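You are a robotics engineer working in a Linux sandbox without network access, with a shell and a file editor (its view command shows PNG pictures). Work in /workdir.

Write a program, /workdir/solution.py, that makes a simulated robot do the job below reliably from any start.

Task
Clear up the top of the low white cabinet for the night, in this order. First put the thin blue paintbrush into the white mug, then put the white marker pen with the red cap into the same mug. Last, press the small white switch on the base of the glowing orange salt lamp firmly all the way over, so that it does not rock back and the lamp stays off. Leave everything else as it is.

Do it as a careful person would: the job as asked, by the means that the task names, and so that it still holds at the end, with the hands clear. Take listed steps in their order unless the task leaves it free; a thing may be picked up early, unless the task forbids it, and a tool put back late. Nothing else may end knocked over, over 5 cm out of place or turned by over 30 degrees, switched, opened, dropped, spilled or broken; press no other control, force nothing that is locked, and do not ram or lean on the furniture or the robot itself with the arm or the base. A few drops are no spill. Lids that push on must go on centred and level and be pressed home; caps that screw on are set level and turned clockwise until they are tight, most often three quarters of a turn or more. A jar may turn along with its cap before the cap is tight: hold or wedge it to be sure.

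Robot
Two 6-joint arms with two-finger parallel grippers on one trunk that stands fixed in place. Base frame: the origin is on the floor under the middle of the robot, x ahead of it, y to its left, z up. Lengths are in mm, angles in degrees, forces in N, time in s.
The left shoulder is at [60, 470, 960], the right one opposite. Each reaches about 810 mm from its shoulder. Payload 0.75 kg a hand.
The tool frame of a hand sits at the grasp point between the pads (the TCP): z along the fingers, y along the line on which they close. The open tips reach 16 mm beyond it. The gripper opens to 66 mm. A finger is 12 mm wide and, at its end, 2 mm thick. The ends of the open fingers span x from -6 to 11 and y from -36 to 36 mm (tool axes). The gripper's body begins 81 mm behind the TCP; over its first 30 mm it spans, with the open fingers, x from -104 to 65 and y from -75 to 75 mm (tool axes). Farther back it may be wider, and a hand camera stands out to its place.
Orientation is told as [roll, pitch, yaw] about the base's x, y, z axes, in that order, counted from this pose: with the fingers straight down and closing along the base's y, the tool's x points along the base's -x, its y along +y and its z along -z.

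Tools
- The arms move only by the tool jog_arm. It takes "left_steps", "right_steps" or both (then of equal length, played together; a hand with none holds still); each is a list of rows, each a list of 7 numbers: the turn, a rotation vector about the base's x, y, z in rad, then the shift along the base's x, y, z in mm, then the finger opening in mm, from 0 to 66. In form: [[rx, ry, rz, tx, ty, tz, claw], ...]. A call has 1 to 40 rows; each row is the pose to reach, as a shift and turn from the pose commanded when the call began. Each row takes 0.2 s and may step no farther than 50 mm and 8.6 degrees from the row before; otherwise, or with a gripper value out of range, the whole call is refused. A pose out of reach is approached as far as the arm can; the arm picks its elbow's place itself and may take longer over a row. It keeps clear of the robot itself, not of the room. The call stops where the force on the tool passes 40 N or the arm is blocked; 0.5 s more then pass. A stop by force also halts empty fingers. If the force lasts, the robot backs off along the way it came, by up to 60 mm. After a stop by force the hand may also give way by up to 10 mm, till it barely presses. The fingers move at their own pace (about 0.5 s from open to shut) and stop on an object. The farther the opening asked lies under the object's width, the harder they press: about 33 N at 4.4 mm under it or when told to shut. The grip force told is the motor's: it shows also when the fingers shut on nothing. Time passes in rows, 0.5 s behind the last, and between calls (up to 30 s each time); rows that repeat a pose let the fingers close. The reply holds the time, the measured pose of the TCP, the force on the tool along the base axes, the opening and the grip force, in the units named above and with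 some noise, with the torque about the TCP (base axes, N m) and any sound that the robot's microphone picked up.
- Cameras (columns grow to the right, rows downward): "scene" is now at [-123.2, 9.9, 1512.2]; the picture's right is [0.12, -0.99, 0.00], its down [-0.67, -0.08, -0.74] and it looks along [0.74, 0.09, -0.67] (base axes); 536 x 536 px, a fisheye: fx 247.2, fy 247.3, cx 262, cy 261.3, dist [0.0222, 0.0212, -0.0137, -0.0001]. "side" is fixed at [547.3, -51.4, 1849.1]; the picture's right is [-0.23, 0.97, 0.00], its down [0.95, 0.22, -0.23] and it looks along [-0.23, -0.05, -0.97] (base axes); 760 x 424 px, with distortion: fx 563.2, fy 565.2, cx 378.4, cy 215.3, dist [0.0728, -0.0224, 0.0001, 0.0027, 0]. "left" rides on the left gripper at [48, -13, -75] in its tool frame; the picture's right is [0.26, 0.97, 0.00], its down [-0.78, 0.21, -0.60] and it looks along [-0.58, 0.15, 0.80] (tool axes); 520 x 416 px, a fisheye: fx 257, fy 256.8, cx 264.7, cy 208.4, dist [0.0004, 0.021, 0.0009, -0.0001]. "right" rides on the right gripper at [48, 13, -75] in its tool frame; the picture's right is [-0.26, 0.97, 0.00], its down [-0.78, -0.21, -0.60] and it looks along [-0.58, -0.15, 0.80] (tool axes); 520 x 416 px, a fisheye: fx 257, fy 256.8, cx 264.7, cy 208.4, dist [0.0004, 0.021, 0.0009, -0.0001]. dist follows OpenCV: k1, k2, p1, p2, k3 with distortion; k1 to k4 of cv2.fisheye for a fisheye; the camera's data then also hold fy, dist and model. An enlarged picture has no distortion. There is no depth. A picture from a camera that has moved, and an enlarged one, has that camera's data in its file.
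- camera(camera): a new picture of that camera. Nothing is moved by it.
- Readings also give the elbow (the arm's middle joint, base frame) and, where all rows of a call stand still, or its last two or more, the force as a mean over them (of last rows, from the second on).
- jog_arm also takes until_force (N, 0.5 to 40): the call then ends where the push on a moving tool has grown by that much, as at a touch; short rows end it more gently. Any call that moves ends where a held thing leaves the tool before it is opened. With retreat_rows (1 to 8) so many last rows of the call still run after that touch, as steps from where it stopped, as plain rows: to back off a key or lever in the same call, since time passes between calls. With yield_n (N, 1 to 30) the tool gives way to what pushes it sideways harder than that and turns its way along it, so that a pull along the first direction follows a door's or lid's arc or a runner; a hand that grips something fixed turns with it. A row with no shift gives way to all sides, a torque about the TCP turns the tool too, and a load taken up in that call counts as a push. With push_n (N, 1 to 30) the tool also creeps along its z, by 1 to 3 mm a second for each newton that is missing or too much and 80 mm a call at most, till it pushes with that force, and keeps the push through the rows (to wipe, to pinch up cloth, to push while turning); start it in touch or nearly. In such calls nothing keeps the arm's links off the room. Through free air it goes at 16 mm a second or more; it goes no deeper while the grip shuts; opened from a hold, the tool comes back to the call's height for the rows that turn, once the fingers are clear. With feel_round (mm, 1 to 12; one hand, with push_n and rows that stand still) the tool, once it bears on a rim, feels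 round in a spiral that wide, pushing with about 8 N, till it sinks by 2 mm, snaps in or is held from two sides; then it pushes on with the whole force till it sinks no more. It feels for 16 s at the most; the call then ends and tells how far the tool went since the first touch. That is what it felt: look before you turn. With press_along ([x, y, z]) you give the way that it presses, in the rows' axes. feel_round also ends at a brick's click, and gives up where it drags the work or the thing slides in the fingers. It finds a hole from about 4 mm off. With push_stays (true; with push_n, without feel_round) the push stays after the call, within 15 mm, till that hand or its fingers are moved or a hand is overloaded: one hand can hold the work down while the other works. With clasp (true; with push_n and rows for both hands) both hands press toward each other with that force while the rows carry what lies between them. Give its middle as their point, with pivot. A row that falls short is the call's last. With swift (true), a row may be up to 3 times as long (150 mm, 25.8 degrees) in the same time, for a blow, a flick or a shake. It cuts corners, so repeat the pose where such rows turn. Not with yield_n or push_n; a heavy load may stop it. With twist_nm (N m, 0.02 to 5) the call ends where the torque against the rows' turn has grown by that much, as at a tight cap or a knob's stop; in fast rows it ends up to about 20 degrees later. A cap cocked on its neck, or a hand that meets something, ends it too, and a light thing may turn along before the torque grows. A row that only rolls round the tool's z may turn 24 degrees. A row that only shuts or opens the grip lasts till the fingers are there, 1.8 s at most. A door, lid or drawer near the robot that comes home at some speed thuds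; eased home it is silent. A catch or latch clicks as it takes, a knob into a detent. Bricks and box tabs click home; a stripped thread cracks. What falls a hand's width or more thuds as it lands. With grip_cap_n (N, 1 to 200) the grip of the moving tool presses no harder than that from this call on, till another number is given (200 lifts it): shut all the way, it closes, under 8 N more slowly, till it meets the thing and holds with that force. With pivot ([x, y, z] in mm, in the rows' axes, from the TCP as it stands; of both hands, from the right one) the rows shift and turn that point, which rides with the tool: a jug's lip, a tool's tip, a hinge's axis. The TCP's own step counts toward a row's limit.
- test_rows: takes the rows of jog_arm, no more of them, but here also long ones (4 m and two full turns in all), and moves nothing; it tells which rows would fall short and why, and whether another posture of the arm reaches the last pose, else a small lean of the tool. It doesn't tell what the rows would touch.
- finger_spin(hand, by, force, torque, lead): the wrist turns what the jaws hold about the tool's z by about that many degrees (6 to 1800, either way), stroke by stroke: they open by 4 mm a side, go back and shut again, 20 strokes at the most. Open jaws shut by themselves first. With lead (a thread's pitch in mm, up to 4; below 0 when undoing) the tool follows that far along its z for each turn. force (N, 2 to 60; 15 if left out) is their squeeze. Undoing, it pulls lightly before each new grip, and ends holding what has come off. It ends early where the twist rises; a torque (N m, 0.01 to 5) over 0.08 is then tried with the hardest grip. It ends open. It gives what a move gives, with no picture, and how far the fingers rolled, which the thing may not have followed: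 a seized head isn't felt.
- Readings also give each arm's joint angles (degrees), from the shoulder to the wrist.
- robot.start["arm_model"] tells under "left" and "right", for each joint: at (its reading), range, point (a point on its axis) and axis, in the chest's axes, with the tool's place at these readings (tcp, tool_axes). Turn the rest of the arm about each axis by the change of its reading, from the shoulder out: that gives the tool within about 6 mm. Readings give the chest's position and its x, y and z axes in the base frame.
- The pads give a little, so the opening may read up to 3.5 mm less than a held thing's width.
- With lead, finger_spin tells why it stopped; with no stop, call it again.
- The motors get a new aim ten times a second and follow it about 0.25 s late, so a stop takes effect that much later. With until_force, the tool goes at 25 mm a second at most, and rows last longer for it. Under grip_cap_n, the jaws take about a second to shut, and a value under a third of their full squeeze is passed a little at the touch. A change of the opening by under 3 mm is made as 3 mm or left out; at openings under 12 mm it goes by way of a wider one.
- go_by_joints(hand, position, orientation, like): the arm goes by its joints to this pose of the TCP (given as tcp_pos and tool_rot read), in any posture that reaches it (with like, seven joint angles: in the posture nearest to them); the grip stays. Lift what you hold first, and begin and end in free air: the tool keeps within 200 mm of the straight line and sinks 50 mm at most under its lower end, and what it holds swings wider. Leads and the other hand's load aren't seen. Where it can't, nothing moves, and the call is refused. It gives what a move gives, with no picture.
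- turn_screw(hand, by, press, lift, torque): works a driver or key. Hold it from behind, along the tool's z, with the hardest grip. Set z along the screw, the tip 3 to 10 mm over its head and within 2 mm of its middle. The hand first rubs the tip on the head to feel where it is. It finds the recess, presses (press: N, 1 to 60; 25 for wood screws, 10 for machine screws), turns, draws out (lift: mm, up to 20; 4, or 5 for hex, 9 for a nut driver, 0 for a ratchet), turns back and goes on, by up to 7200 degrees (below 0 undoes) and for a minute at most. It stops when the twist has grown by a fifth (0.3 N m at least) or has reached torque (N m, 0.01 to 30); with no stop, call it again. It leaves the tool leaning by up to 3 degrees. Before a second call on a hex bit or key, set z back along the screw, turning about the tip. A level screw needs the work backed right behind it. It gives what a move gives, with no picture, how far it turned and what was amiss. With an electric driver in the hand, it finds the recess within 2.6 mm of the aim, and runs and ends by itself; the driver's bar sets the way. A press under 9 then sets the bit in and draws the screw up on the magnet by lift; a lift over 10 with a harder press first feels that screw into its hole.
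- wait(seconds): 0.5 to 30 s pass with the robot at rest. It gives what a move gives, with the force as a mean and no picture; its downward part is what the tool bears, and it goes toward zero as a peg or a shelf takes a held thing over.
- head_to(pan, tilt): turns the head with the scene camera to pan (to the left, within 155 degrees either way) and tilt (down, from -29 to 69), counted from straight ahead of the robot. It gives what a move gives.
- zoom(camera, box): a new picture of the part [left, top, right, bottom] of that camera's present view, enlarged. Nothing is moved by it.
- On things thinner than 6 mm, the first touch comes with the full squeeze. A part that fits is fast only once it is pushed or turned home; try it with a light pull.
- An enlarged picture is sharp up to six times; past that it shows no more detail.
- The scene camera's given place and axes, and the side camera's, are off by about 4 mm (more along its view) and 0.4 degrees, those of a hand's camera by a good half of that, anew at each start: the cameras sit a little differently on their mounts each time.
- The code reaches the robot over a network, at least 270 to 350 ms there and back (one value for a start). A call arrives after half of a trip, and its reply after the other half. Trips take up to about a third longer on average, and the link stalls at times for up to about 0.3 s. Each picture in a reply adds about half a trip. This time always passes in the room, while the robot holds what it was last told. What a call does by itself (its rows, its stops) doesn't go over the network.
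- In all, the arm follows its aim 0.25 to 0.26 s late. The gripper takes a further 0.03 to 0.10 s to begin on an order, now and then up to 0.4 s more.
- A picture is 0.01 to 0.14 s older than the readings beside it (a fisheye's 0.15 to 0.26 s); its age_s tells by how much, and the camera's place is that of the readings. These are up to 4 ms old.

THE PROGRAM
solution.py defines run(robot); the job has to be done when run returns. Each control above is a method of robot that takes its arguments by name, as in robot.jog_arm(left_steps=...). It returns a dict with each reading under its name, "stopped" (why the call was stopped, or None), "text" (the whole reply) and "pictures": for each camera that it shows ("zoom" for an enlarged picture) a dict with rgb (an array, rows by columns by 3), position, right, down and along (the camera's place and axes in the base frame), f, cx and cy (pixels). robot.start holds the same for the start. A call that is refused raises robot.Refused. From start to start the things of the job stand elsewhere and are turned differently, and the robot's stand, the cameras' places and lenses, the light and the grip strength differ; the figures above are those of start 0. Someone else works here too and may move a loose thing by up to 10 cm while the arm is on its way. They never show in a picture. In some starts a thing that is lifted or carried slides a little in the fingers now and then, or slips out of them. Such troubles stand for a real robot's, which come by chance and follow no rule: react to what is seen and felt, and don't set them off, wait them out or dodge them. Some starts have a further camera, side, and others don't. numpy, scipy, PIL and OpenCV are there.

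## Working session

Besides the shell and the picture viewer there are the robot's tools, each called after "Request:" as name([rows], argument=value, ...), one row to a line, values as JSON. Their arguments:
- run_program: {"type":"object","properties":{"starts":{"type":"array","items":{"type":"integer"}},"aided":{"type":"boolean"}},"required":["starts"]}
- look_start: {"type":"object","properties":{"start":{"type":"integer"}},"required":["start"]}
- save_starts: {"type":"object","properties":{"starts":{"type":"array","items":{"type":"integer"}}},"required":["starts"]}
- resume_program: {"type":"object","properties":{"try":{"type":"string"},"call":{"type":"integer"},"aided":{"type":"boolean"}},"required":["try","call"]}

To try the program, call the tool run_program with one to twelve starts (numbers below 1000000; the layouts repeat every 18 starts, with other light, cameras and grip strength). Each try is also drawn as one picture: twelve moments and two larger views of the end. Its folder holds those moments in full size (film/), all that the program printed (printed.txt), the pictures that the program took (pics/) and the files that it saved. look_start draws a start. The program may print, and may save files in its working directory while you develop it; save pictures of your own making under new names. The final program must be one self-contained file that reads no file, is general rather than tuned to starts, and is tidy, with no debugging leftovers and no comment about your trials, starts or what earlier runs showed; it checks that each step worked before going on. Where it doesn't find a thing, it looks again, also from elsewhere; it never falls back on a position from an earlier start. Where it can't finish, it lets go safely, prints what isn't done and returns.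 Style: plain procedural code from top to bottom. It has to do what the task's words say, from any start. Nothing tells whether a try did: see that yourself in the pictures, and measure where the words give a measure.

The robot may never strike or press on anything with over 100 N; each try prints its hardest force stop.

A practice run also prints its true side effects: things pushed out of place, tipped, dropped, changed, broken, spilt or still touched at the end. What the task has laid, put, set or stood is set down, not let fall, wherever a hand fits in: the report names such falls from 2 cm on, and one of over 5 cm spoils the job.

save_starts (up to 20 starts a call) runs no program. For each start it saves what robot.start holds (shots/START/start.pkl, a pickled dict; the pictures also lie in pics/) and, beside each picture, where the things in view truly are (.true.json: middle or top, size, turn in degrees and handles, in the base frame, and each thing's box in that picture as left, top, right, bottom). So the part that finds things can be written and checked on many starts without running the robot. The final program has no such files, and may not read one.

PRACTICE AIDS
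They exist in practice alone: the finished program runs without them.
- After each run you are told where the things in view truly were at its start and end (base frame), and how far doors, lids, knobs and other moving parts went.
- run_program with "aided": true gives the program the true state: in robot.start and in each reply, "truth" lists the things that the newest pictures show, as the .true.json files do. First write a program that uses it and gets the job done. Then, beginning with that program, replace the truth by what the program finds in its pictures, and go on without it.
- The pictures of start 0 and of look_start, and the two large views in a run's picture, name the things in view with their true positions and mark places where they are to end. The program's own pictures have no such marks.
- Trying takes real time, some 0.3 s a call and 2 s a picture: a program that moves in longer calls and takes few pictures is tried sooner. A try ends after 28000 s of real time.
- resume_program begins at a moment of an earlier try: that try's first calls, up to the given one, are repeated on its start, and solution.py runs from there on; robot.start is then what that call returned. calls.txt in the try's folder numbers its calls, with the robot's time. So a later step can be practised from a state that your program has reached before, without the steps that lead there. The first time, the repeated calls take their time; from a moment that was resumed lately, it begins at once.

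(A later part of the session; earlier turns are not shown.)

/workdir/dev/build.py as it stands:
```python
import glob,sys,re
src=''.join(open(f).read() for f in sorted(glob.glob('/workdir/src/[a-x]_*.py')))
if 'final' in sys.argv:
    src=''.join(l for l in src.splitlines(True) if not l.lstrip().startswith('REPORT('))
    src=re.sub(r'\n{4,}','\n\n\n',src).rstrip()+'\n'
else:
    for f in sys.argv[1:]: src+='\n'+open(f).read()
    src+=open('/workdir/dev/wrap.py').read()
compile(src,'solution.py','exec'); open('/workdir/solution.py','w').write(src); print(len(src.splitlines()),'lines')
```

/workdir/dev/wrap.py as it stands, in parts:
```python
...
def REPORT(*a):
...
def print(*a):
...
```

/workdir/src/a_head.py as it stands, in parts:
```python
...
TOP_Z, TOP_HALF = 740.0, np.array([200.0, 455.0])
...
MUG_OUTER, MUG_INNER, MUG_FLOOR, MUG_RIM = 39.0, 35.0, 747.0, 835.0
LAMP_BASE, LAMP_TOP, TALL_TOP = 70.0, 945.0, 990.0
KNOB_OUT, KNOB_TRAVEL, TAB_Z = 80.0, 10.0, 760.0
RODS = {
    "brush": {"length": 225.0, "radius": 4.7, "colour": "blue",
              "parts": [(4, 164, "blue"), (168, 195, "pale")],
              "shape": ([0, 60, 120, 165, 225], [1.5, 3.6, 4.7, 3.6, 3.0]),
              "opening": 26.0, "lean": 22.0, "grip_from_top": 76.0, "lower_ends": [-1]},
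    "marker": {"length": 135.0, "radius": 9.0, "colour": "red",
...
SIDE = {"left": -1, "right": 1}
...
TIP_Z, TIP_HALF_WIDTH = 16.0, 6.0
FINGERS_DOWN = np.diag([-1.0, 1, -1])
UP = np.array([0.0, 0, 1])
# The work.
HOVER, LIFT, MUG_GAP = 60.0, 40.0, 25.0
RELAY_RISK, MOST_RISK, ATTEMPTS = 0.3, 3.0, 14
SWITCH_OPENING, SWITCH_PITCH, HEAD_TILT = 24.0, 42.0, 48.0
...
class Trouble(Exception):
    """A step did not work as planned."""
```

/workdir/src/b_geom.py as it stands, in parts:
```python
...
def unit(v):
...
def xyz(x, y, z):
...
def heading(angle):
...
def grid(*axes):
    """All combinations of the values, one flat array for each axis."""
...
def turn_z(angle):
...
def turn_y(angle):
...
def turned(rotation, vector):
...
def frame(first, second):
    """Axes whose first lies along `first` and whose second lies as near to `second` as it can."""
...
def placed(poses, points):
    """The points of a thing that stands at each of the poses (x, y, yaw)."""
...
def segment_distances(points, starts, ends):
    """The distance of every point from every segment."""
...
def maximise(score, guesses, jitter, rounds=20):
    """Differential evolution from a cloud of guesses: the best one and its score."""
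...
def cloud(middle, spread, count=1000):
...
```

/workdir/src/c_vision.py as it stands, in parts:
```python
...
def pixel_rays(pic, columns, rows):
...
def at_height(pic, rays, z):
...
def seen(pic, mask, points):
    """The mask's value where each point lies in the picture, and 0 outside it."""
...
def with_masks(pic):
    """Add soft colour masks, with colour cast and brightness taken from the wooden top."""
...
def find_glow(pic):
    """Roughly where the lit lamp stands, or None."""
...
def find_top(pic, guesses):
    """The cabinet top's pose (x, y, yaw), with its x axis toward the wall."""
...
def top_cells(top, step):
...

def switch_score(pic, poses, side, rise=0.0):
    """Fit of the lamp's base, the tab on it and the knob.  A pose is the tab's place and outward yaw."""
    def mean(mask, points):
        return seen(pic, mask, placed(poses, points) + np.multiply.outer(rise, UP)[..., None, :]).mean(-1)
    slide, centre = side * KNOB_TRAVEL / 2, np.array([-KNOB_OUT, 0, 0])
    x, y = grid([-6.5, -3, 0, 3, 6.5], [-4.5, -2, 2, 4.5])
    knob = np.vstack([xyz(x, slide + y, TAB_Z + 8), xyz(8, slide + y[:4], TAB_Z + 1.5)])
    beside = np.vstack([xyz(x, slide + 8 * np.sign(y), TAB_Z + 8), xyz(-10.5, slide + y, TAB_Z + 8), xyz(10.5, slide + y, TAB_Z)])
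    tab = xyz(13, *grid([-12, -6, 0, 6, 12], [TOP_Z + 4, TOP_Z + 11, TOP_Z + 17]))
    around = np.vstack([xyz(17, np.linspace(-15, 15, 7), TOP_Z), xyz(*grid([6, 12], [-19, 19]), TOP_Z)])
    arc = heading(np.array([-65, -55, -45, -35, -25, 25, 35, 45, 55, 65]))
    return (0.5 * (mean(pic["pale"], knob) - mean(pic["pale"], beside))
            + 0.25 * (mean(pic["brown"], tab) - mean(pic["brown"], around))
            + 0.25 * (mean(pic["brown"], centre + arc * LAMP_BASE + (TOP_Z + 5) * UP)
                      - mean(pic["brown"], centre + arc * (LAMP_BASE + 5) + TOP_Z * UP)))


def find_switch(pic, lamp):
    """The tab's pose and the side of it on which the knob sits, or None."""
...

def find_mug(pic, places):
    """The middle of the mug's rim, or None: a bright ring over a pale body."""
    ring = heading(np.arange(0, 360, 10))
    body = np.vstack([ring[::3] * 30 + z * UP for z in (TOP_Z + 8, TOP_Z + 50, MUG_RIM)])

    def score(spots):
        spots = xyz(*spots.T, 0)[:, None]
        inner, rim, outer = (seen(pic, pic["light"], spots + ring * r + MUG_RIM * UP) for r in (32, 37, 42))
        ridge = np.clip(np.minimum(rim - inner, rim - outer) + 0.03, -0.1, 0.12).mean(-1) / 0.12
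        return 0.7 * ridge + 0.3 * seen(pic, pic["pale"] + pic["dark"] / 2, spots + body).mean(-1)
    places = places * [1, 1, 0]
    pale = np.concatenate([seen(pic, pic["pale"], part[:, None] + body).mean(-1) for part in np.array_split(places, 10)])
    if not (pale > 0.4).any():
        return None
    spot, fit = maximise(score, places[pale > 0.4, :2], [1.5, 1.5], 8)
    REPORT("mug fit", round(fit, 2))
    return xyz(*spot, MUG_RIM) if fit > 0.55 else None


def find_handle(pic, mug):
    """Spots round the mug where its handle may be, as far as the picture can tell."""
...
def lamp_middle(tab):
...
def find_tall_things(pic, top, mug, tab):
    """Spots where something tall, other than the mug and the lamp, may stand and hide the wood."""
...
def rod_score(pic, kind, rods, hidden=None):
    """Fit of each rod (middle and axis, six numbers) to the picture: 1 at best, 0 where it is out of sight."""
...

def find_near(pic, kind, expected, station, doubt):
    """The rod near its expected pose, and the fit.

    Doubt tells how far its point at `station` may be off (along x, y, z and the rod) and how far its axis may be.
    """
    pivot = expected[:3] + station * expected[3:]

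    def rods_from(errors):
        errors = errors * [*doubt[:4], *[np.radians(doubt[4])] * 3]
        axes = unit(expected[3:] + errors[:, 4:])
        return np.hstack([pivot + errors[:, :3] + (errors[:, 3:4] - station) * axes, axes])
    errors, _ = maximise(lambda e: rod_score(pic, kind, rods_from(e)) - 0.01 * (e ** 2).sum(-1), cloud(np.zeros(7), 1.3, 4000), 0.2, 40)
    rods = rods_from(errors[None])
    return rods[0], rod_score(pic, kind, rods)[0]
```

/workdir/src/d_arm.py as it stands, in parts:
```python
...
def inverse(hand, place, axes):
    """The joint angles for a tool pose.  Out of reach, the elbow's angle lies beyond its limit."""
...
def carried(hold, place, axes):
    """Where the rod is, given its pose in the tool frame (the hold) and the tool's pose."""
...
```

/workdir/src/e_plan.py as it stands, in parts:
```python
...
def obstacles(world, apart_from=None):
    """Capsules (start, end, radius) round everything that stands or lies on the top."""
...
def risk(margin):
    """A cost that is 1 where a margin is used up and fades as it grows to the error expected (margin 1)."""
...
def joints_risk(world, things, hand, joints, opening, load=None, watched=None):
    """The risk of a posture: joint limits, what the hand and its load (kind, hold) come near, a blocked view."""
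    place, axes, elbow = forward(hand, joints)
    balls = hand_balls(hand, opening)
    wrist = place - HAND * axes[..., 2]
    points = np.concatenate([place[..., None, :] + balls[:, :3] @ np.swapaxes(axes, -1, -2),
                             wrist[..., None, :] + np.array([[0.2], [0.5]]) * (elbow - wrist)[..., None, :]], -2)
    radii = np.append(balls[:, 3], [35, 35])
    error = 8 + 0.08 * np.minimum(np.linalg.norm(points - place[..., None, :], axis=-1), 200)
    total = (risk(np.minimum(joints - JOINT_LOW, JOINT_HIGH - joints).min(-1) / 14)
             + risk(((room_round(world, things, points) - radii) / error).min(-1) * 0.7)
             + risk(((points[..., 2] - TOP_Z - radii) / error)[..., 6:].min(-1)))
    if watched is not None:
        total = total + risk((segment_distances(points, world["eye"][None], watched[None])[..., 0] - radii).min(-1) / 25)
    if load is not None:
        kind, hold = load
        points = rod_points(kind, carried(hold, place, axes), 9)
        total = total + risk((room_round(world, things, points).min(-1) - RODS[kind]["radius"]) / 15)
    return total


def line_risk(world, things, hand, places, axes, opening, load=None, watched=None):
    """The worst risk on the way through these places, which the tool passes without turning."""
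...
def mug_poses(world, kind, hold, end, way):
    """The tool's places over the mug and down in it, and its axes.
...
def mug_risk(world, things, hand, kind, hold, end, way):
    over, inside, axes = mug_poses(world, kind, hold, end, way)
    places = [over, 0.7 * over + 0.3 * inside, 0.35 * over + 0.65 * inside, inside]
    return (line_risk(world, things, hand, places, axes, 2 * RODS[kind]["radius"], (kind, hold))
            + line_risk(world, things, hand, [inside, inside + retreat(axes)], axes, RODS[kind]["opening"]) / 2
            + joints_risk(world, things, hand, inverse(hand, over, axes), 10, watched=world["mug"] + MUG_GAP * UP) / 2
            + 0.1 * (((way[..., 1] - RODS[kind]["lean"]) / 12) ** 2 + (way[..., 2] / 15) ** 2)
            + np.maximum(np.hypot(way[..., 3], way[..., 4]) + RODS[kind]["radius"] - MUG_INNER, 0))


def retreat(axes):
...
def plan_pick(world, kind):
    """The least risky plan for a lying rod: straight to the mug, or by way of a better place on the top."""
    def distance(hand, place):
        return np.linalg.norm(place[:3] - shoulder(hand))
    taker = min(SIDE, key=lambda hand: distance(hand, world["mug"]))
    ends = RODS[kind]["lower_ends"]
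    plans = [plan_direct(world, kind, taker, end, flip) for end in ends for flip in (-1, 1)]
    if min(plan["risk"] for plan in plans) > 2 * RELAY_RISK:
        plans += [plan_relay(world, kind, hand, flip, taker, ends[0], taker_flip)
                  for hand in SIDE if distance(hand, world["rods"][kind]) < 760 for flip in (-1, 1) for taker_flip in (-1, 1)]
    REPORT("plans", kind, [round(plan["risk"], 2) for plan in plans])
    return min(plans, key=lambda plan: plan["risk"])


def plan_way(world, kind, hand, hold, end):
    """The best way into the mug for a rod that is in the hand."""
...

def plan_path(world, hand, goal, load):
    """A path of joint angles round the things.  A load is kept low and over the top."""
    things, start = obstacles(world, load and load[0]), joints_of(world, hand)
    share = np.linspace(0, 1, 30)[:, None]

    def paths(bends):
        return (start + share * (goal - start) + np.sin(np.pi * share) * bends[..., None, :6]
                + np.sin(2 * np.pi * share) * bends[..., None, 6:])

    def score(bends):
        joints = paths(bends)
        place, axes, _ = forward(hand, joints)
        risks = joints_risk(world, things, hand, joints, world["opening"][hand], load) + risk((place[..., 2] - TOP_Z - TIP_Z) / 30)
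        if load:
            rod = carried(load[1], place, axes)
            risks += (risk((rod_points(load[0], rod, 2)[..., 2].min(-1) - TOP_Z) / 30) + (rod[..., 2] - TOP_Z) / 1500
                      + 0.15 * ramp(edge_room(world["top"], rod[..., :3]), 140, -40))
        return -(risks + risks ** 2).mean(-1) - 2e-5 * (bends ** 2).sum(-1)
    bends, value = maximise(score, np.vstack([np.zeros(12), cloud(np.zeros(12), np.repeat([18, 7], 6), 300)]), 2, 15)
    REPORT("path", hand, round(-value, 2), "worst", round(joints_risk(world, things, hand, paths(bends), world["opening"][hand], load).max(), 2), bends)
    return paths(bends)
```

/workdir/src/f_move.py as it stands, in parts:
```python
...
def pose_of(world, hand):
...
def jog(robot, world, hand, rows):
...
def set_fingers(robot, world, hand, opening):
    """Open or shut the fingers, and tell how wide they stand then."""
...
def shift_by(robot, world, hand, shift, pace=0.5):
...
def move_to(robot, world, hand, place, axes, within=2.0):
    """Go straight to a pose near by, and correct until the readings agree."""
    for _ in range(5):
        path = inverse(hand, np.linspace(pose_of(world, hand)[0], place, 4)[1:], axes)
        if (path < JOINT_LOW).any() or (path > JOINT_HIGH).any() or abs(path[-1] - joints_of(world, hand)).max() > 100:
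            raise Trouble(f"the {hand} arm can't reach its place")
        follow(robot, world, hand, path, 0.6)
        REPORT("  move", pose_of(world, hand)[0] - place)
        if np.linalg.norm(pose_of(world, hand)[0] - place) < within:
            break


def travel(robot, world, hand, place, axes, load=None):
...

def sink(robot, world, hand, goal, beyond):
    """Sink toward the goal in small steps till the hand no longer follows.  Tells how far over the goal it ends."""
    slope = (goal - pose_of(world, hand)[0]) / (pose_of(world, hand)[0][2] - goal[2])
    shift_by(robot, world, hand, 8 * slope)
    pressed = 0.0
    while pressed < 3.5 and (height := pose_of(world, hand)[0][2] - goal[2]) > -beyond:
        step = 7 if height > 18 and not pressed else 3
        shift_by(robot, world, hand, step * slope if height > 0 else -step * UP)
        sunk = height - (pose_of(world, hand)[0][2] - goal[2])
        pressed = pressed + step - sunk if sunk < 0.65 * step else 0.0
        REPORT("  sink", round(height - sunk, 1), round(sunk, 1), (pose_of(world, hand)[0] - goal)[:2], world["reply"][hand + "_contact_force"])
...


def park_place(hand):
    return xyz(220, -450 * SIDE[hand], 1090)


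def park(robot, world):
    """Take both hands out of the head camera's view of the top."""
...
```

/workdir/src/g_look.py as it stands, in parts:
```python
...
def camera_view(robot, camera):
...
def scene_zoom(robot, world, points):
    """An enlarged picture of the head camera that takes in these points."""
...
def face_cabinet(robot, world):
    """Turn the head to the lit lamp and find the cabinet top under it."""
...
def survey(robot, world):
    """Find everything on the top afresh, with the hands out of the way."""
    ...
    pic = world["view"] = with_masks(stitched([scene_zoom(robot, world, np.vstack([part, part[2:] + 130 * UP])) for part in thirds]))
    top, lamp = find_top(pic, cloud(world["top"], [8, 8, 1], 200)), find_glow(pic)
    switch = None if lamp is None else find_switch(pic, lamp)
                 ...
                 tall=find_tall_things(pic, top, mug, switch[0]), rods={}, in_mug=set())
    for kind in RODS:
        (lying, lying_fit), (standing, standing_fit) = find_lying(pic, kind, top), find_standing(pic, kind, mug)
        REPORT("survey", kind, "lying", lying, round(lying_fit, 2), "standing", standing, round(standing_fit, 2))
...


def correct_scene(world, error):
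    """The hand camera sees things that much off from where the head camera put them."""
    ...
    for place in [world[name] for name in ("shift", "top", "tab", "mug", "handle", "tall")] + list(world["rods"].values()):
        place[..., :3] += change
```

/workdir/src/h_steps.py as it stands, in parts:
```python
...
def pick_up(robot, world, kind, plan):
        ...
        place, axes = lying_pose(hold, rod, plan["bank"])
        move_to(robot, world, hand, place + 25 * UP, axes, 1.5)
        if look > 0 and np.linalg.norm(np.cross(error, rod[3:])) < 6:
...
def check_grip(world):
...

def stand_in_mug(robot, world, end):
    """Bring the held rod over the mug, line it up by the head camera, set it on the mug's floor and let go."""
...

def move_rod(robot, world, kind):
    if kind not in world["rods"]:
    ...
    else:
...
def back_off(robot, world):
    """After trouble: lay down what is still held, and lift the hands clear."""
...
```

View /workdir/v/a.png

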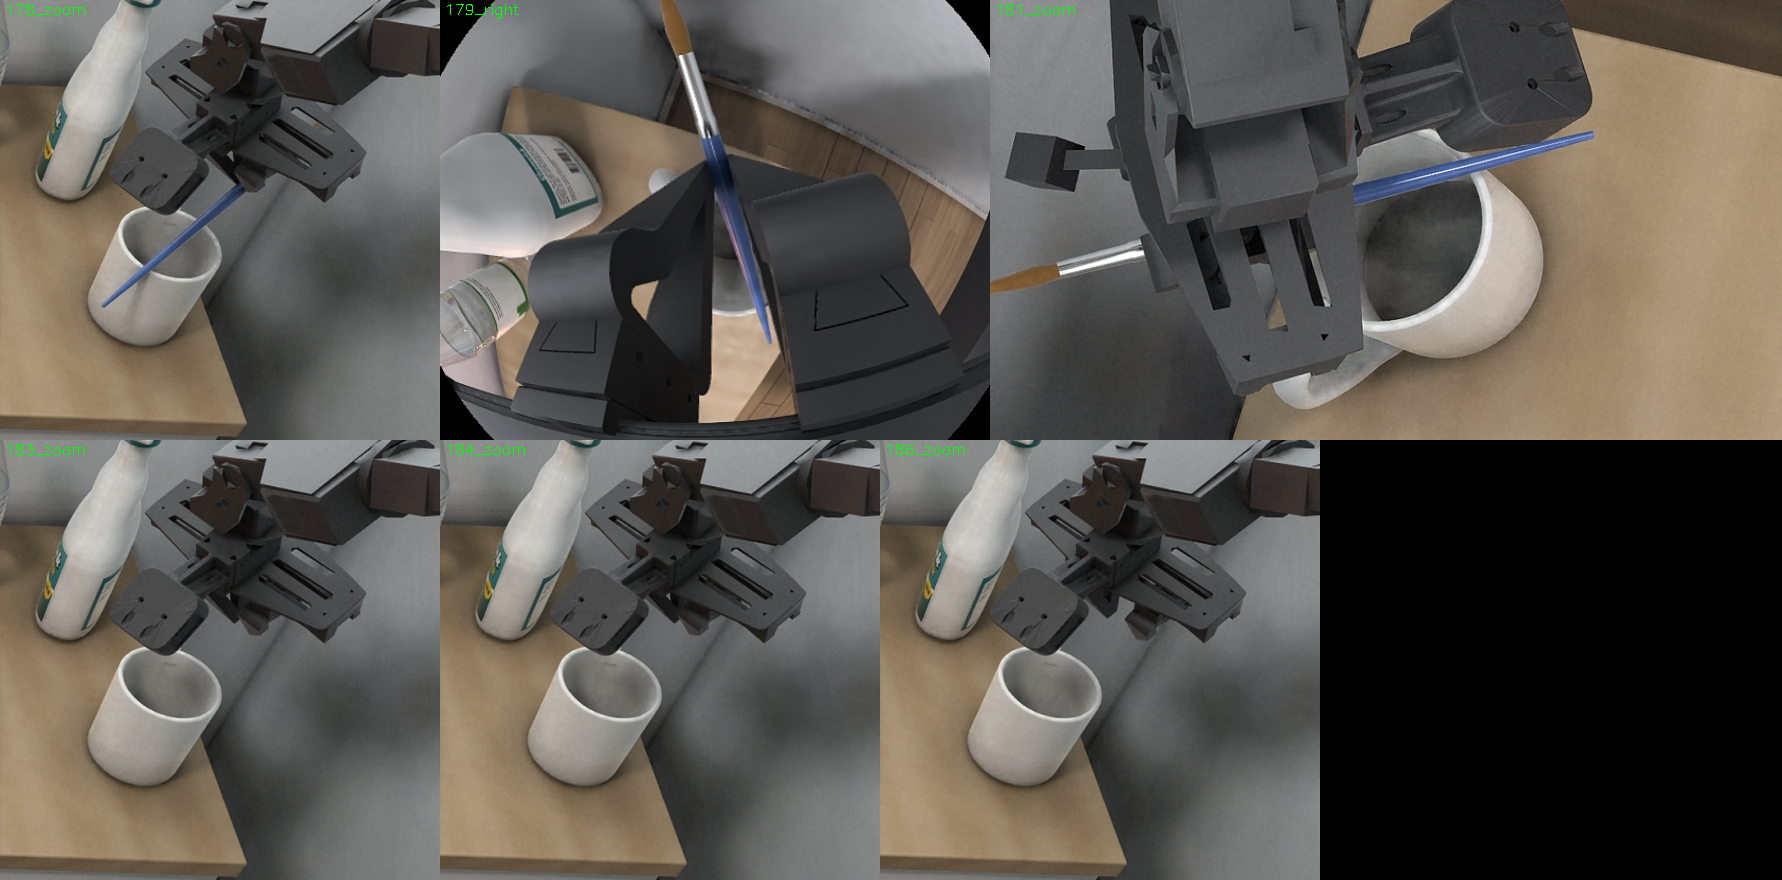

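```bash
cd /workdir; python3 - <<'E'
s=open('src/c_vision.py').read()
a=s.index('def find_near')
s=s[:a]+'''def find_held(pic, kind, hold, end, place, axes):
    """The hold and the hand's offset from its readings that fit the picture of a held rod's lower part, and the fit."""
    pads = TIP_Z * UP

    def holds_from(errors):
        pivot = turn_y(7 * errors[..., 0])
        middle = hold[:3] + 4 * errors[..., 1:2] * hold[3:]
        return np.concatenate([pads + turned(pivot, middle - pads), turned(pivot, hold[3:])], -1)

    def score(errors):
        tilt = Rotation.from_rotvec(np.radians(3 * errors[:, 5:])).as_matrix()
        rods = carried(holds_from(errors), place + [10, 10, 3] * errors[:, 2:5], tilt @ axes)
        tips = rods[:, None, :3] + end * RODS[kind]["length"] / 2 * rods[:, None, 3:]
        return rod_score(pic, kind, rods, lambda points: np.linalg.norm(points - tips, axis=-1) > SEEN_LENGTH), tips[:, 0]
    errors, _ = maximise(lambda e: score(e)[0] - 0.003 * (e ** 2).sum(-1), cloud(np.zeros(8), 1.3, 6000), 0.15, 40)
    fit, tip = score(errors[None])
    REPORT("    held errors", errors * [7, 4, 10, 10, 3, 3, 3, 3])
    return holds_from(errors), tip[0], fit[0]


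def shows_before_mug(pic, kind, mug):
    """Whether the rod's colour shows in front of the mug's wall, where a rod that is inside is hidden."""
    rows, columns = np.nonzero(pic[RODS[kind]["colour"]] > 0.6)
    toward = unit((pic["position"] - mug) * [1, 1, 0])
    near, across, _ = ((at_height(pic, pixel_rays(pic, columns, rows), MUG_RIM) - mug) @ frame(toward, np.cross(UP, toward))).T
    return np.count_nonzero((np.hypot(near, across) > MUG_OUTER + 3) & (near > 15) & (near < 130) & (abs(across) < 60)) > 20


def find_switch_near(pic, tab, side):
    """The tab's pose and how much too high it seems in a hand camera's picture, and the fit."""
    def score(poses):
        return switch_score(pic, poses[:, :3], side, poses[:, 3]) - 0.01 * ((poses[:, 3] / 6) ** 2 + ((poses[:, 2] - tab[2]) / 6) ** 2)
    best, fit = maximise(score, cloud(np.append(tab, 0), [13, 13, 4, 5], 8000), [1, 1, 1, 1], 30)
    return best[:3], best[3], fit


'''
s=s.replace('"""The hold and the hand\'s offset from its readings that fit the picture of a held rod\'s lower part, and the fit."""','"""From a held rod\'s lower part: the hold (the rod may have turned or slid in the fingers), its lower tip and the fit."""')
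open('src/c_vision.py','w').write(s)

s=open('src/a_head.py').read()
s=s.replace('HOVER, LIFT, MUG_GAP = 60.0, 40.0, 25.0','HOVER, LIFT, MUG_GAP, SEEN_LENGTH = 60.0, 40.0, 25.0, 65.0')
open('src/a_head.py','w').write(s)

s=open('src/e_plan.py').read()
s=s.replace('''        total = total + risk((segment_distances(points, world["eye"][None], watched[None])[..., 0] - radii).min(-1) / 25)''','''        sight = segment_distances(points, np.broadcast_to(world["eye"], watched.shape), watched).min(-1)
        total = total + risk((sight - radii).min(-1) / 30)''')
s=s.replace('''            + joints_risk(world, things, hand, inverse(hand, over, axes), 10, watched=world["mug"] + MUG_GAP * UP) / 2''','''            + joints_risk(world, things, hand, inverse(hand, over, axes), 10, watched=world["mug"] + xyz(0, 0, [MUG_GAP, 70])) / 2''')
s=s.replace('''def plan_path(''','''def switch_pose(tab, side, pitch):
    """The tool pose with the open fingers astride the knob, slanting toward the lamp, their lower corner on the tab."""
    axes = turn_z(tab[2] + 180) @ turn_y(-pitch) @ FINGERS_DOWN
    corner = placed(tab, xyz(5, [side * KNOB_TRAVEL / 2], TAB_Z))[0]
    return corner - axes @ [TIP_HALF_WIDTH, 0, TIP_Z], axes


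def plan_switch(world):
    """The hand and the slant of its fingers that are best for the switch."""
    things = obstacles(world, "switch")
    choices = []
    for hand in SIDE:
        for pitch in np.arange(35.0, 56, 5):
            place, axes = switch_pose(world["tab"], world["side"], pitch)
            danger = line_risk(world, things, hand, [place + HOVER * unit(UP - axes[:, 2]), place - 25 * axes[:, 2]], axes, SWITCH_OPENING)
            choices.append((danger + abs(pitch - 45) / 100, hand, pitch))
    REPORT("switch", [(round(float(a), 2), b[0], int(c)) for a, b, c in choices])
    return min(choices)[1:]


def plan_path(''')
open('src/e_plan.py','w').write(s)

s=open('src/h_steps.py').read()
a=s.index('def stand_in_mug'); b=s.index('def move_rod')
s=s[:a]+'''def mug_view(robot, world):
    """A close picture of the mug and what hangs over it, and where the mug stands in it."""
    pic = with_masks(scene_zoom(robot, world, world["mug"] + xyz(*grid([-130, 130], [-150, 150], [-30, 90]))))
    cells = top_cells(world["top"], 3)
    return pic, find_mug(pic, cells[np.linalg.norm((cells - world["mug"])[:, :2], axis=1) < 130])


def line_up(robot, world, end):
    """Hang the held rod over the mug, steering by the head camera.  Tells the tool's move down to the mug's floor."""
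    hand, kind, hold = (world["held"][key] for key in ("hand", "kind", "hold"))
    way = plan_way(world, kind, hand, hold, end)
    over, inside, axes = mug_poses(world, kind, hold, end, way)
    travel(robot, world, hand, over + 20 * UP, axes, (kind, hold))
    for look in range(6):
        move_to(robot, world, hand, over, axes, 2.5)
        check_grip(world)
        pic, mug = mug_view(robot, world)
        REPORT("mug moved", None if mug is None else mug - world["mug"])
        if mug is None or np.linalg.norm(mug - world["mug"]) > 15:
            raise Trouble("the mug has been moved")
        _, tip, fit = find_held(pic, kind, hold, end, *pose_of(world, hand))
        error = mug + xyz(*way[3:], MUG_GAP) - tip
        REPORT("held", "expected", carried(hold, *pose_of(world, hand)), "fit", round(fit, 2), "tip error", error)
        REPORT("handcam", robot.camera(camera=hand) and "")
        if fit < 0.08:
            raise Trouble(f"the {kind} is not to be seen in the hand")
        if np.linalg.norm(error[:2]) < 4:
            return inside - mug_poses(world, kind, hold, end, way)[0]
        over = pose_of(world, hand)[0] + error
    raise Trouble(f"the {kind} won't line up with the mug")


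def stand_in_mug(robot, world, end):
    """Set the held rod on the mug's floor, and let go once it is seen to be inside."""
    hand, kind, hold = (world["held"][key] for key in ("hand", "kind", "hold"))
    down = line_up(robot, world, end)
    over, axes = pose_of(world, hand)
    height = sink(robot, world, hand, over + down, 10)
    pic, mug = mug_view(robot, world)
    REPORT("in mug", round(height, 1), mug)
    if height > 25 or shows_before_mug(pic, kind, world["mug"]):
        move_to(robot, world, hand, over, axes, 5)
        raise Trouble(f"the {kind} didn't go into the mug")
    world["held"], world["rods"][kind] = None, carried(hold, *pose_of(world, hand))
    set_fingers(robot, world, hand, RODS[kind]["opening"])
    shift_by(robot, world, hand, retreat(axes))


def push_switch(robot, world):
    """Set the fingers astride the knob, steering by the hand camera, and push it over to its stop."""
    hand, pitch = plan_switch(world)
    side = world["side"]
    set_fingers(robot, world, hand, SWITCH_OPENING)
    place, axes = switch_pose(world["tab"], side, pitch)
    away = unit(UP - axes[:, 2])
    travel(robot, world, hand, place + HOVER * away, axes)
    for look in range(4):
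        tab, rise, fit = find_switch_near(camera_view(robot, hand), world["tab"], side)
        error = np.append((tab - world["tab"])[:2], 0)
        REPORT("switch look", tab, round(rise, 1), round(fit, 2), error)
        if fit < 0.4:
            raise Trouble("the hand camera doesn't show the switch")
        correct_scene(world, error)
        world["tab"] = tab
        place, axes = switch_pose(tab, side, pitch)
        place += rise * UP
        move_to(robot, world, hand, place + (22 * UP if look else 30 * away), axes, 1)
        if look > 1 and np.linalg.norm(error) < 2.5:
            break
    height = sink(robot, world, hand, place, 12)
    REPORT("switch touch", round(height, 1), robot.camera(camera=hand) and "")
    start = pose_of(world, hand)[0] + 3 * UP
    move_to(robot, world, hand, start, axes, 0.8)
    push = -side * heading(world["tab"][2] + 90)
    for step in range(1, 12):
        shift_by(robot, world, hand, 3 * push)
        gone = (pose_of(world, hand)[0] - start) @ push
        REPORT("  push", step * 3, pose_of(world, hand)[0] - start, world["reply"][hand + "_contact_force"], robot.camera(camera=hand) and "")
        if gone > (SWITCH_OPENING + KNOB_TRAVEL) / 2 + 3:
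            break
    shift_by(robot, world, hand, -8 * push)
    shift_by(robot, world, hand, HOVER * away)


'''+s[b:]
open('src/h_steps.py','w').write(s)
E
cat > dev/x2.py <<'E'
def run(robot):
    world = {"reply": robot.start, "shift": np.zeros(3), "held": None, "trail": {hand: np.zeros(6) for hand in SIDE},
             "opening": {hand: robot.start[hand + "_gripper_width"] for hand in SIDE}}
    park(robot, world)
    face_cabinet(robot, world)
    survey(robot, world)
    world["rods"] = {}
    push_switch(robot, world)
    park(robot, world)
    pic = with_masks(scene_zoom(robot, world, lamp_middle(world["tab"]) + xyz(*grid([-130, 130], [-150, 150], [740, 940]))))
    REPORT(find_glow(pic), find_switch(pic, lamp_middle(world["tab"])))
E
python3 dev/build.py dev/x2.py
```

```text
1119 lines
```

Request:
run_program(starts=[0], aided=true)

```text
start 0: the program ran to its end; ended at 77 s after 64 calls; force stops 0; side effects: none; picture: runs/011_start0/film.png
truly, at the start (base frame, mm): art brush middle [488.0, 260.0, 745.0], turned -61.0 degrees; mug middle [460.0, -401.0, 787.0], turned -22.0 degrees; marker pen middle [454.0, -117.0, 749.0], turned 166.0 degrees; lamp switch middle [470.0, 25.0, 764.0], slid to 5.0 (shut -5.0, open 5.0); salt lamp middle [539.0, 20.0, 840.0], turned 90.0 degrees; salt lamp cord middle [643.0, 209.0, 755.0]; lid middle [640.0, -260.0, 950.0], turned 90.0 degrees; salt lamp plug middle [738.0, 260.0, 860.0], turned -90.0 degrees
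truly, at the end (base frame, mm): art brush middle [488.0, 260.0, 745.0], turned -61.0 degrees; mug middle [460.0, -401.0, 787.0], turned -22.0 degrees; marker pen middle [454.0, -117.0, 749.0], turned 166.0 degrees; lamp switch middle [471.0, 11.0, 764.0], slid to -5.0 (shut -5.0, open 5.0)
truly, parts that move: lamp switch slides from -5 (shut) to 5 (open) mm: 5 at the start, -5 to 5 on the way, -5 at the end
calls 64 pics 20 sim 77 s real 67 s
```

```bash
cd /workdir; python3 - <<'E'
import re
for l in open('runs/011_start0/log.txt'):
    if 'truth' in l:
        m=re.search(r"\('lamp switch'.*?\)",l); print('     ',m and m.group(0))
    else: print(l[:200].rstrip())
E
cd runs/011_start0/pics; python3 /workdir/dev/mont.py /workdir/v/a.png 4 340 $(ls *.png | grep -v "000\|scene\|side" | tail -15 | sed -n '1p;3p;5p;7p;9p;11p;14p;15p')
```

```text
      ('lamp switch', [470.0, 25.0, 764.0], None, 5.0)
      ('lamp switch', [470.0, 25.0, 764.0], None, 5.0)
      ('lamp switch', [470.0, 25.0, 764.0], None, 5.0)
      ('lamp switch', [470.0, 25.0, 764.0], None, 5.0)
      ('lamp switch', [470.0, 25.0, 764.0], None, 5.0)
[9 p5 12s] mug fit 0.99
[9 p5 12s] survey brush lying [478.29 261.16 744.7    0.5   -0.87   0.  ] 0.9 standing [ 395.59 -384.98  838.05   -0.55   -0.22    0.81] -0.07
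[9 p5 12s] survey marker lying [ 448.64 -115.03  749.     -0.97    0.26    0.  ] 0.69 standing [ 439.82 -384.47  812.27   -0.22    0.13   -0.97] 0.05
[9 p5 12s] switch [(0.26, 'l', 35), (0.1, 'l', 40), (0.02, 'l', 45), (0.06, 'l', 50), (0.12, 'l', 55), (0.32, 'r', 35), (0.15, 'r', 40), (0.07, 'r', 45), (0.12, 'r', 50), (0.19, 'r', 55)]
[10 p5 16s] path left 0.0 worst 0.03 [ 0.58 -0.21  0.27  0.19 -0.86 -1.28 -1.86  0.06 -0.86 -1.64 -4.36  0.26]
[11 p5 23s]   travel [  0.46   3.81 -13.79]
      ('lamp switch', [470.0, 25.0, 764.0], None, 5.0)
[12 p6 23s] switch look [ 467.4    17.29 -181.41] -4.5 0.86 [ 3.92 -6.14  0.  ]
[13 p6 25s]   move [-0.18  1.52  0.28]
[14 p6 26s]   move [ 0.62 -1.08 -0.32]
[15 p6 27s]   move [ 0.22 -0.78 -0.72]
[16 p6 28s]   move [-0.38  1.02 -2.12]
[17 p6 30s]   move [ 0.52  2.02 -0.92]
      ('lamp switch', [470.0, 25.0, 764.0], None, 5.0)
[18 p7 30s] switch look [ 471.17   18.36 -181.5 ] -3.7 0.84 [3.77 1.07 0.  ]
[19 p7 31s]   move [-1.53 -2.58  3.19]
[20 p7 32s]   move [ 0.67 -0.88  0.59]
[21 p7 33s]   move [ 0.27  1.22 -0.61]
[22 p7 34s]   move [1.37 0.42 0.39]
[23 p7 35s]   move [-0.43 -1.18  0.19]
      ('lamp switch', [470.0, 25.0, 764.0], None, 5.0)
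[24 p8 35s] switch look [ 470.     19.72 -181.74] -4.2 0.68 [-1.17  1.36  0.  ]
[25 p8 37s]   move [-2.29  0.61 -5.84]
[26 p8 38s]   move [-0.29  2.41 -5.04]
[27 p8 39s]   move [1.51 0.61 1.06]
[28 p8 40s]   move [-0.59 -1.19  1.46]
[29 p8 41s]   move [-0.59 -1.19  1.86]
[31 p8 43s]   sink 17.0 7.3 [-0.29 -2.79] [-4.9, 6.3, 5.5]
[32 p8 44s]   sink 13.1 3.9 [-0.29 -2.09] [-8.4, 12.2, 6.3]
[33 p8 45s]   sink 9.0 4.1 [-0.59 -1.59] [-10.1, 15.0, 7.4]
[34 p8 46s]   sink 6.7 2.3 [-0.19 -1.89] [-7.9, 12.0, 6.8]
[35 p8 47s]   sink 5.1 1.6 [ 0.71 -1.99] [-5.7, 8.0, 5.6]
[36 p8 48s]   sink 4.2 0.9 [ 1.61 -2.09] [-7.4, 9.0, 7.6]
      ('lamp switch', [470.0, 25.0, 764.0], None, 5.0)
[37 p9 48s] switch touch 4.2
[38 p9 50s]   move [ 0.   3.  -2.7]
[39 p9 51s]   move [-0.2  0.9 -1.2]
[40 p9 52s]   move [ 0.6  0.4 -0.1]
      ('lamp switch', [470.0, 25.0, 764.0], None, 5.0)
[42 p10 53s]   push 3 [-0.7 -3.2  0.8] [-9.0, 16.9, 6.2]
      ('lamp switch', [470.0, 24.0, 764.0], None, 4.2)
[44 p11 54s]   push 6 [-0.7 -5.7 -1. ] [-9.4, 18.4, 6.5]
      ('lamp switch', [470.0, 21.0, 764.0], None, 0.9)
[46 p12 56s]   push 9 [-0.2 -8.7 -1.5] [-8.3, 19.8, 6.9]
      ('lamp switch', [470.0, 18.0, 764.0], None, -1.9)
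[48 p13 57s]   push 12 [ -0.4 -11.9  -1.3] [-8.8, 19.4, 6.3]
      ('lamp switch', [470.0, 15.0, 764.0], None, -4.8)
[50 p14 58s]   push 15 [ -0.2 -14.4  -0.8] [-8.4, 19.7, 6.0]
      ('lamp switch', [470.0, 15.0, 764.0], None, -5.0)
[52 p15 60s]   push 18 [  0.4 -15.5  -0.8] [-10.5, 22.2, 7.4]
      ('lamp switch', [470.0, 15.0, 764.0], None, -5.0)
[54 p16 61s]   push 21 [  1.1 -16.2  -1.2] [-13.2, 27.0, 10.3]
      ('lamp switch', [470.0, 15.0, 764.0], None, -5.0)
[56 p17 63s]   push 24 [  1.7 -16.4  -2.2] [-14.9, 29.3, 10.1]
      ('lamp switch', [470.0, 13.0, 764.0], None, -5.0)
[58 p18 64s]   push 27 [  3.1 -18.   -2.7] [-14.7, 30.6, 10.4]
      ('lamp switch', [471.0, 11.0, 764.0], None, -5.0)
[60 p19 66s]   push 30 [  3.7 -20.6  -2.9] [-15.5, 30.8, 11.3]
[62 p19 69s] path left 0.0 worst 0.02 [ 2.44  0.3   0.67  1.52 -2.1   1.04  3.24 -0.5   0.51 -0.28  2.68 -0.08]
[63 p19 77s]   travel [ 4.8 -5.4 22.5]
      ('lamp switch', [471.0, 11.0, 764.0], None, -5.0)
[64 p20 77s] None (array([ 467.76,   15.71, -178.59]), 1)
```

View /workdir/v/a.png

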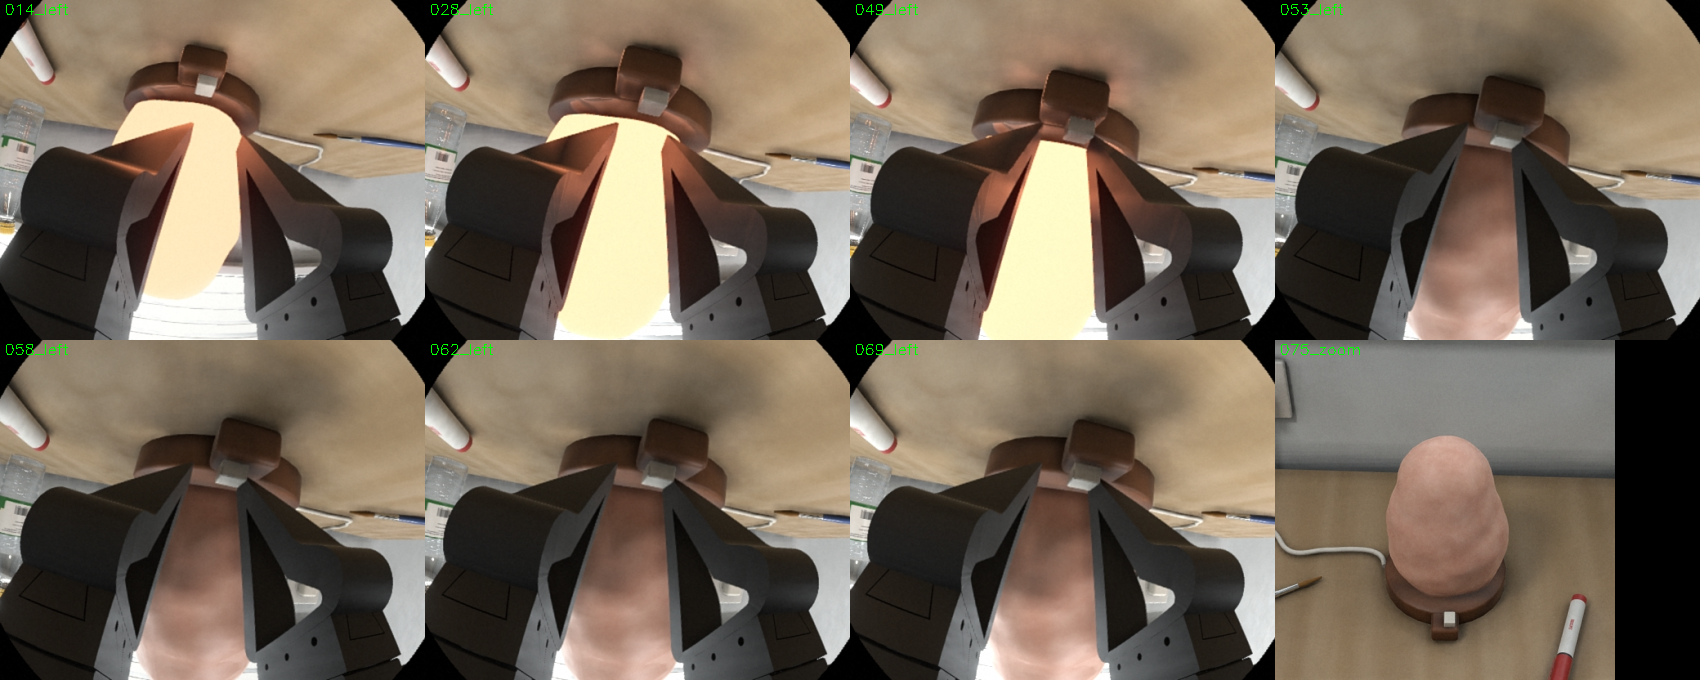

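```bash
cd /workdir
python3 - <<'E'
s=open('src/c_vision.py').read()
a=s.index('def switch_score'); b=s.index('def find_mug')
s=s[:a]+'''def switch_score(pic, poses):
    """Fit of the lamp's base, the tab on it and the knob.

    A pose holds the tab's x, y and outward yaw, how much too high it seems, and the knob's offset on the tab.
    """
    def mean(mask, points, slide=0):
        offset = poses[:, 3:4] * UP + slide * poses[:, 4:5] * heading(poses[:, 2] + 90)
        return seen(pic, mask, placed(poses[:, :3], points) + offset[:, None]).mean(-1)
    x, y = grid([-6.5, -3, 0, 3, 6.5], [-4.5, -2, 2, 4.5])
    knob = np.vstack([xyz(x, y, TAB_Z + 8), xyz(8, y[:4], TAB_Z + 1.5)])
    beside = np.vstack([xyz(x, 8 * np.sign(y), TAB_Z + 8), xyz(-10.5, y, TAB_Z + 8), xyz(10.5, y, TAB_Z)])
    tab = xyz(13, *grid([-13, -6, 0, 6, 13], [TOP_Z + 4, TOP_Z + 11, TOP_Z + 17]))
    around = np.vstack([xyz(17, np.linspace(-15, 15, 7), TOP_Z), xyz(*grid([6, 12], [-19, -17, 17, 19]), TOP_Z)])
    arc = heading(np.array([-65, -55, -45, -35, -25, 25, 35, 45, 55, 65]))
    base, beyond = (xyz(-KNOB_OUT, 0, TOP_Z + z) + arc * radius for z, radius in ((5, LAMP_BASE), (0, LAMP_BASE + 5)))
    return (0.5 * (mean(pic["pale"], knob, 1) - mean(pic["pale"], beside, 1))
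            + 0.25 * (mean(pic["brown"], tab) - mean(pic["brown"], around) + mean(pic["brown"], base) - mean(pic["brown"], beyond))
            - 0.01 * (poses[:, 3] / 6) ** 2 - 0.05 * np.maximum(abs(poses[:, 4]) - KNOB_TRAVEL / 2, 0))


def find_switch(pic, lamp, outward, slack=0.0):
    """The switch's pose on the lamp that stands about there, or None.  Slack allows for a hand camera's doubtful height."""
    guesses = cloud([*lamp[:2], outward, 0, 0], [15, 15, 5, 5 * slack, 4], 12000)
    guesses[:, :2] += KNOB_OUT * heading(guesses[:, 2])[:, :2]
    pose, fit = maximise(lambda poses: switch_score(pic, poses), guesses, [1.5, 1.5, 2, slack, 1.5], 35)
    REPORT("switch", pose, round(fit, 2))
    return pose if fit > 0.45 else None


'''+s[b:]
a=s.index('def find_switch_near'); s=s[:a]
s=s.replace('''    """From a held rod's lower part: the hold (the rod may have turned or slid in the fingers), its lower tip and the fit."""''','''    """The lower tip of the held rod, which may have turned or slid a little in the fingers, and the fit."""''')
s=s.replace('return holds_from(errors), tip[0], fit[0]','return tip[0], fit[0]')
open('src/c_vision.py','w').write(s)

s=open('src/g_look.py').read()
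a=s.index('    top, lamp = find_top'); b=s.index('    for kind in RODS:\n        (lying')
s=s[:a]+'''    top, glow = find_top(pic, cloud(world["top"], [8, 8, 1], 200)), find_glow(pic)
    if top is None or (glow is None and "tab" not in world):
        raise Trouble("the cabinet with the lit lamp is not to be seen")
    switch = find_switch(pic, lamp_middle(world["tab"]) if glow is None else glow, top[2] + 180)
    mug = find_mug(pic, top_cells(top, 3))
    if switch is None or mug is None:
        raise Trouble("the lamp's switch or the mug is not to be seen")
    world.setdefault("side", np.sign(switch[4]))
    world.update(top=top, tab=switch[:3], lamp_off=glow is None and switch[4] * world["side"] < -2, mug=mug,
                 handle=find_handle(pic, mug), tall=find_tall_things(pic, top, mug, switch[:3]), rods={}, in_mug=set())
'''+s[b:]
s=s.replace('''        place[..., :3] += change''','''        place[..., :2] += change[:2]''')
open('src/g_look.py','w').write(s)

s=open('src/e_plan.py').read()
s=s.replace('''    """The tool pose with the open fingers astride the knob, slanting toward the lamp, their lower corner on the tab."""
    axes = turn_z(tab[2] + 180) @ turn_y(-pitch) @ FINGERS_DOWN
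    corner = placed(tab, xyz(5, [side * KNOB_TRAVEL / 2], TAB_Z))[0]''','''    """The tool pose with the open fingers astride the knob: the far one on the tab, the one that pushes a little higher."""
    bank = Rotation.from_rotvec(side * np.radians(5) * heading(tab[2])).as_matrix()
    axes = bank @ turn_z(tab[2] + 180) @ turn_y(-pitch) @ FINGERS_DOWN
    corner = placed(tab, xyz(5, [side * KNOB_TRAVEL / 2], TAB_Z + 1))[0]''')
s=s.replace('''    REPORT("switch", [(round(float(a), 2), b[0], int(c)) for a, b, c in choices])
''','''    REPORT("switch plan", min(choices))
''')
s=s.replace('[round(plan["risk"], 2) for plan in plans]','np.array([plan["risk"] for plan in plans])')
open('src/e_plan.py','w').write(s)

s=open('src/f_move.py').read()
a=s.index('def sink'); b=s.index('def park_place')
s=s[:a]+'''def feel_along(robot, world, hand, way, expected, most):
    """Creep along the way (a shift for each mm) till the hand stalls, or by `most` mm.  Tells how far it got.

    Force readings are swamped by the joints' friction, so a touch is told by the hand staying behind its aim.
    """
    start = pose_of(world, hand)[0]
    gone = behind = 0.0
    while gone < most:
        step = 7 if expected - gone > 18 and not behind else 3
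        shift_by(robot, world, hand, step * way)
        gain = (pose_of(world, hand)[0] - start) @ way / (way @ way) - gone
        gone, behind = gone + gain, behind + step - gain if gain < 0.65 * step else 0.0
        REPORT("  feel", round(expected - gone, 1), round(gain, 1), pose_of(world, hand)[0] - start - gone * way, world["reply"][hand + "_contact_force"])
        if behind > 4.5 and gain < 0.8 or behind > 9:
            jog(robot, world, hand, [[0, 0, 0, *(2 - behind) * way]])
            break
    return gone


def sink(robot, world, hand, goal, beyond):
    """Sink toward the goal, and that much beyond it, till something bears the hand.  Tells how far over the goal it ends."""
    down = goal - pose_of(world, hand)[0]
    shift_by(robot, world, hand, 8 * down / -down[2])
    height = pose_of(world, hand)[0][2] - goal[2]
    return height - feel_along(robot, world, hand, down / -down[2], height, height + beyond)


'''+s[b:]
s=s.replace('''    for _ in range(5):
        path''','''    for _ in range(4):
        path''')
open('src/f_move.py','w').write(s)

s=open('src/h_steps.py').read()
a=s.index('def line_up'); b=s.index('def move_rod')
s=s[:a]+'''def line_up(robot, world, end):
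    """Hang the held rod over the mug, steering by the head camera.  Tells the tool's move down to the mug's floor."""
    hand, kind, hold = (world["held"][key] for key in ("hand", "kind", "hold"))
    way = None
    for look in range(8):
        if way is None:
            way = plan_way(world, kind, hand, hold, end)
            over, inside, axes = mug_poses(world, kind, hold, end, way)
            down = inside - over
            travel(robot, world, hand, over + 20 * UP, axes, (kind, hold))
        move_to(robot, world, hand, over, axes, 3)
        check_grip(world)
        pic, mug = mug_view(robot, world)
        REPORT("mug moved", None if mug is None else mug - world["mug"])
        if mug is None:
            raise Trouble("the mug is no longer to be seen")
        if np.linalg.norm(mug - world["mug"]) > 15:
            world["mug"], world["handle"], way = mug, find_handle(pic, mug), None
            continue
        tip, fit = find_held(pic, kind, hold, end, *pose_of(world, hand))
        error = mug + xyz(*way[3:], MUG_GAP) - tip
        REPORT("held", "expected", carried(hold, *pose_of(world, hand)), "fit", round(fit, 2), "tip error", error)
        REPORT("handcam", robot.camera(camera=hand) and "")
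        if fit < 0.08:
            raise Trouble(f"the {kind} is not to be seen in the hand")
        if np.linalg.norm(error[:2]) < 5:
            return down + error
        over = pose_of(world, hand)[0] + error
    raise Trouble(f"the {kind} won't line up with the mug")


def stand_in_mug(robot, world, end):
    """Set the held rod on the mug's floor, and let go once it is seen to be inside."""
    hand, kind, hold = (world["held"][key] for key in ("hand", "kind", "hold"))
    down = line_up(robot, world, end)
    over, axes = pose_of(world, hand)
    height = sink(robot, world, hand, over + down, 10)
    pic, mug = mug_view(robot, world)
    REPORT("in mug", round(height, 1), mug)
    if height > 25 or shows_before_mug(pic, kind, world["mug"]):
        move_to(robot, world, hand, over, axes, 5)
        raise Trouble(f"the {kind} didn't go into the mug")
    world["held"], world["rods"][kind] = None, carried(hold, *pose_of(world, hand))
    set_fingers(robot, world, hand, RODS[kind]["opening"])
    shift_by(robot, world, hand, retreat(axes))


def push_switch(robot, world):
    """Set the fingers astride the knob, steering by the hand camera, and push it over against its stop."""
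    hand, pitch = plan_switch(world)
    set_fingers(robot, world, hand, SWITCH_OPENING)
    place, axes = switch_pose(world["tab"], world["side"], pitch)
    away = unit(UP - axes[:, 2])
    travel(robot, world, hand, place + HOVER * away, axes)
    for look in range(4):
        switch = find_switch(camera_view(robot, hand), lamp_middle(world["tab"]), world["tab"][2], slack=1.0)
        if switch is None:
            raise Trouble("the hand camera doesn't show the switch")
        error = (switch[:3] - world["tab"]) * [1, 1, 0]
        correct_scene(world, error)
        world["tab"] = switch[:3]
        place, axes = switch_pose(world["tab"], world["side"], pitch)
        place += switch[3] * UP
        move_to(robot, world, hand, place + (24 * UP if look else 32 * away), axes)
        if look > 0 and np.linalg.norm(error) < 4:
            break
    height = sink(robot, world, hand, place, 12)
    REPORT("switch touch", round(height, 1), robot.camera(camera=hand) and "")
    push = -world["side"] * heading(world["tab"][2] + 90)
    feel_along(robot, world, hand, push, 0, SWITCH_OPENING / 2 + KNOB_TRAVEL)
    REPORT("switch pushed", robot.camera(camera=hand) and "")
    shift_by(robot, world, hand, HOVER * away - 8 * push)


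'''+s[b:]
s=s.replace('move_to(robot, world, hand, place + 25 * UP, axes, 1.5)','move_to(robot, world, hand, place + 25 * UP, axes)')
open('src/h_steps.py','w').write(s)
E
cat > src/i_run.py <<'E'
def steps_left(world):
    return [kind for kind in RODS if kind not in world["in_mug"]] + ([] if world["lamp_off"] else ["switch"])


def run(robot):
    world = {"reply": robot.start, "shift": np.zeros(3), "held": None, "in_mug": set(), "lamp_off": False,
             "trail": {hand: np.zeros(6) for hand in SIDE}, "opening": {hand: robot.start[hand + "_gripper_width"] for hand in SIDE}}
    park(robot, world)
    face_cabinet(robot, world)
    for attempt in range(8):
        try:
            survey(robot, world)
            if not steps_left(world):
                break
            if steps_left(world)[0] == "switch":
                push_switch(robot, world)
            else:
                move_rod(robot, world, steps_left(world)[0])
        except Trouble as trouble:
            print(trouble)
            back_off(robot, world)
    park(robot, world)
    print("left:", steps_left(world))
E
cat > dev/show.py <<'E'
import sys,re,glob
"""show.py RUN [-f] : compact log"""
d=glob.glob('/workdir/runs/'+sys.argv[1]+'*')[0]; full='-f' in sys.argv; last=None
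for l in open(d+'/log.txt'):
    l=l.rstrip()
    if 'truth' in l:
        t=eval(l[l.index('truth')+6:]); s=' '.join('%s%s%s'%(n.split()[-1][:5],[int(v) for v in c],int(y) if y is not None else now) for n,c,y,now in t)
        if s!=last: print('      T',s)
        last=s; continue
    if not full and re.search(r'\]\s+(move|feel|travel|mug fit|path|handcam|lifted|plan \{)',l): continue
    print(re.sub(r'\s+',' ',l)[:190])
E
python3 dev/build.py
```

```text
1122 lines
```

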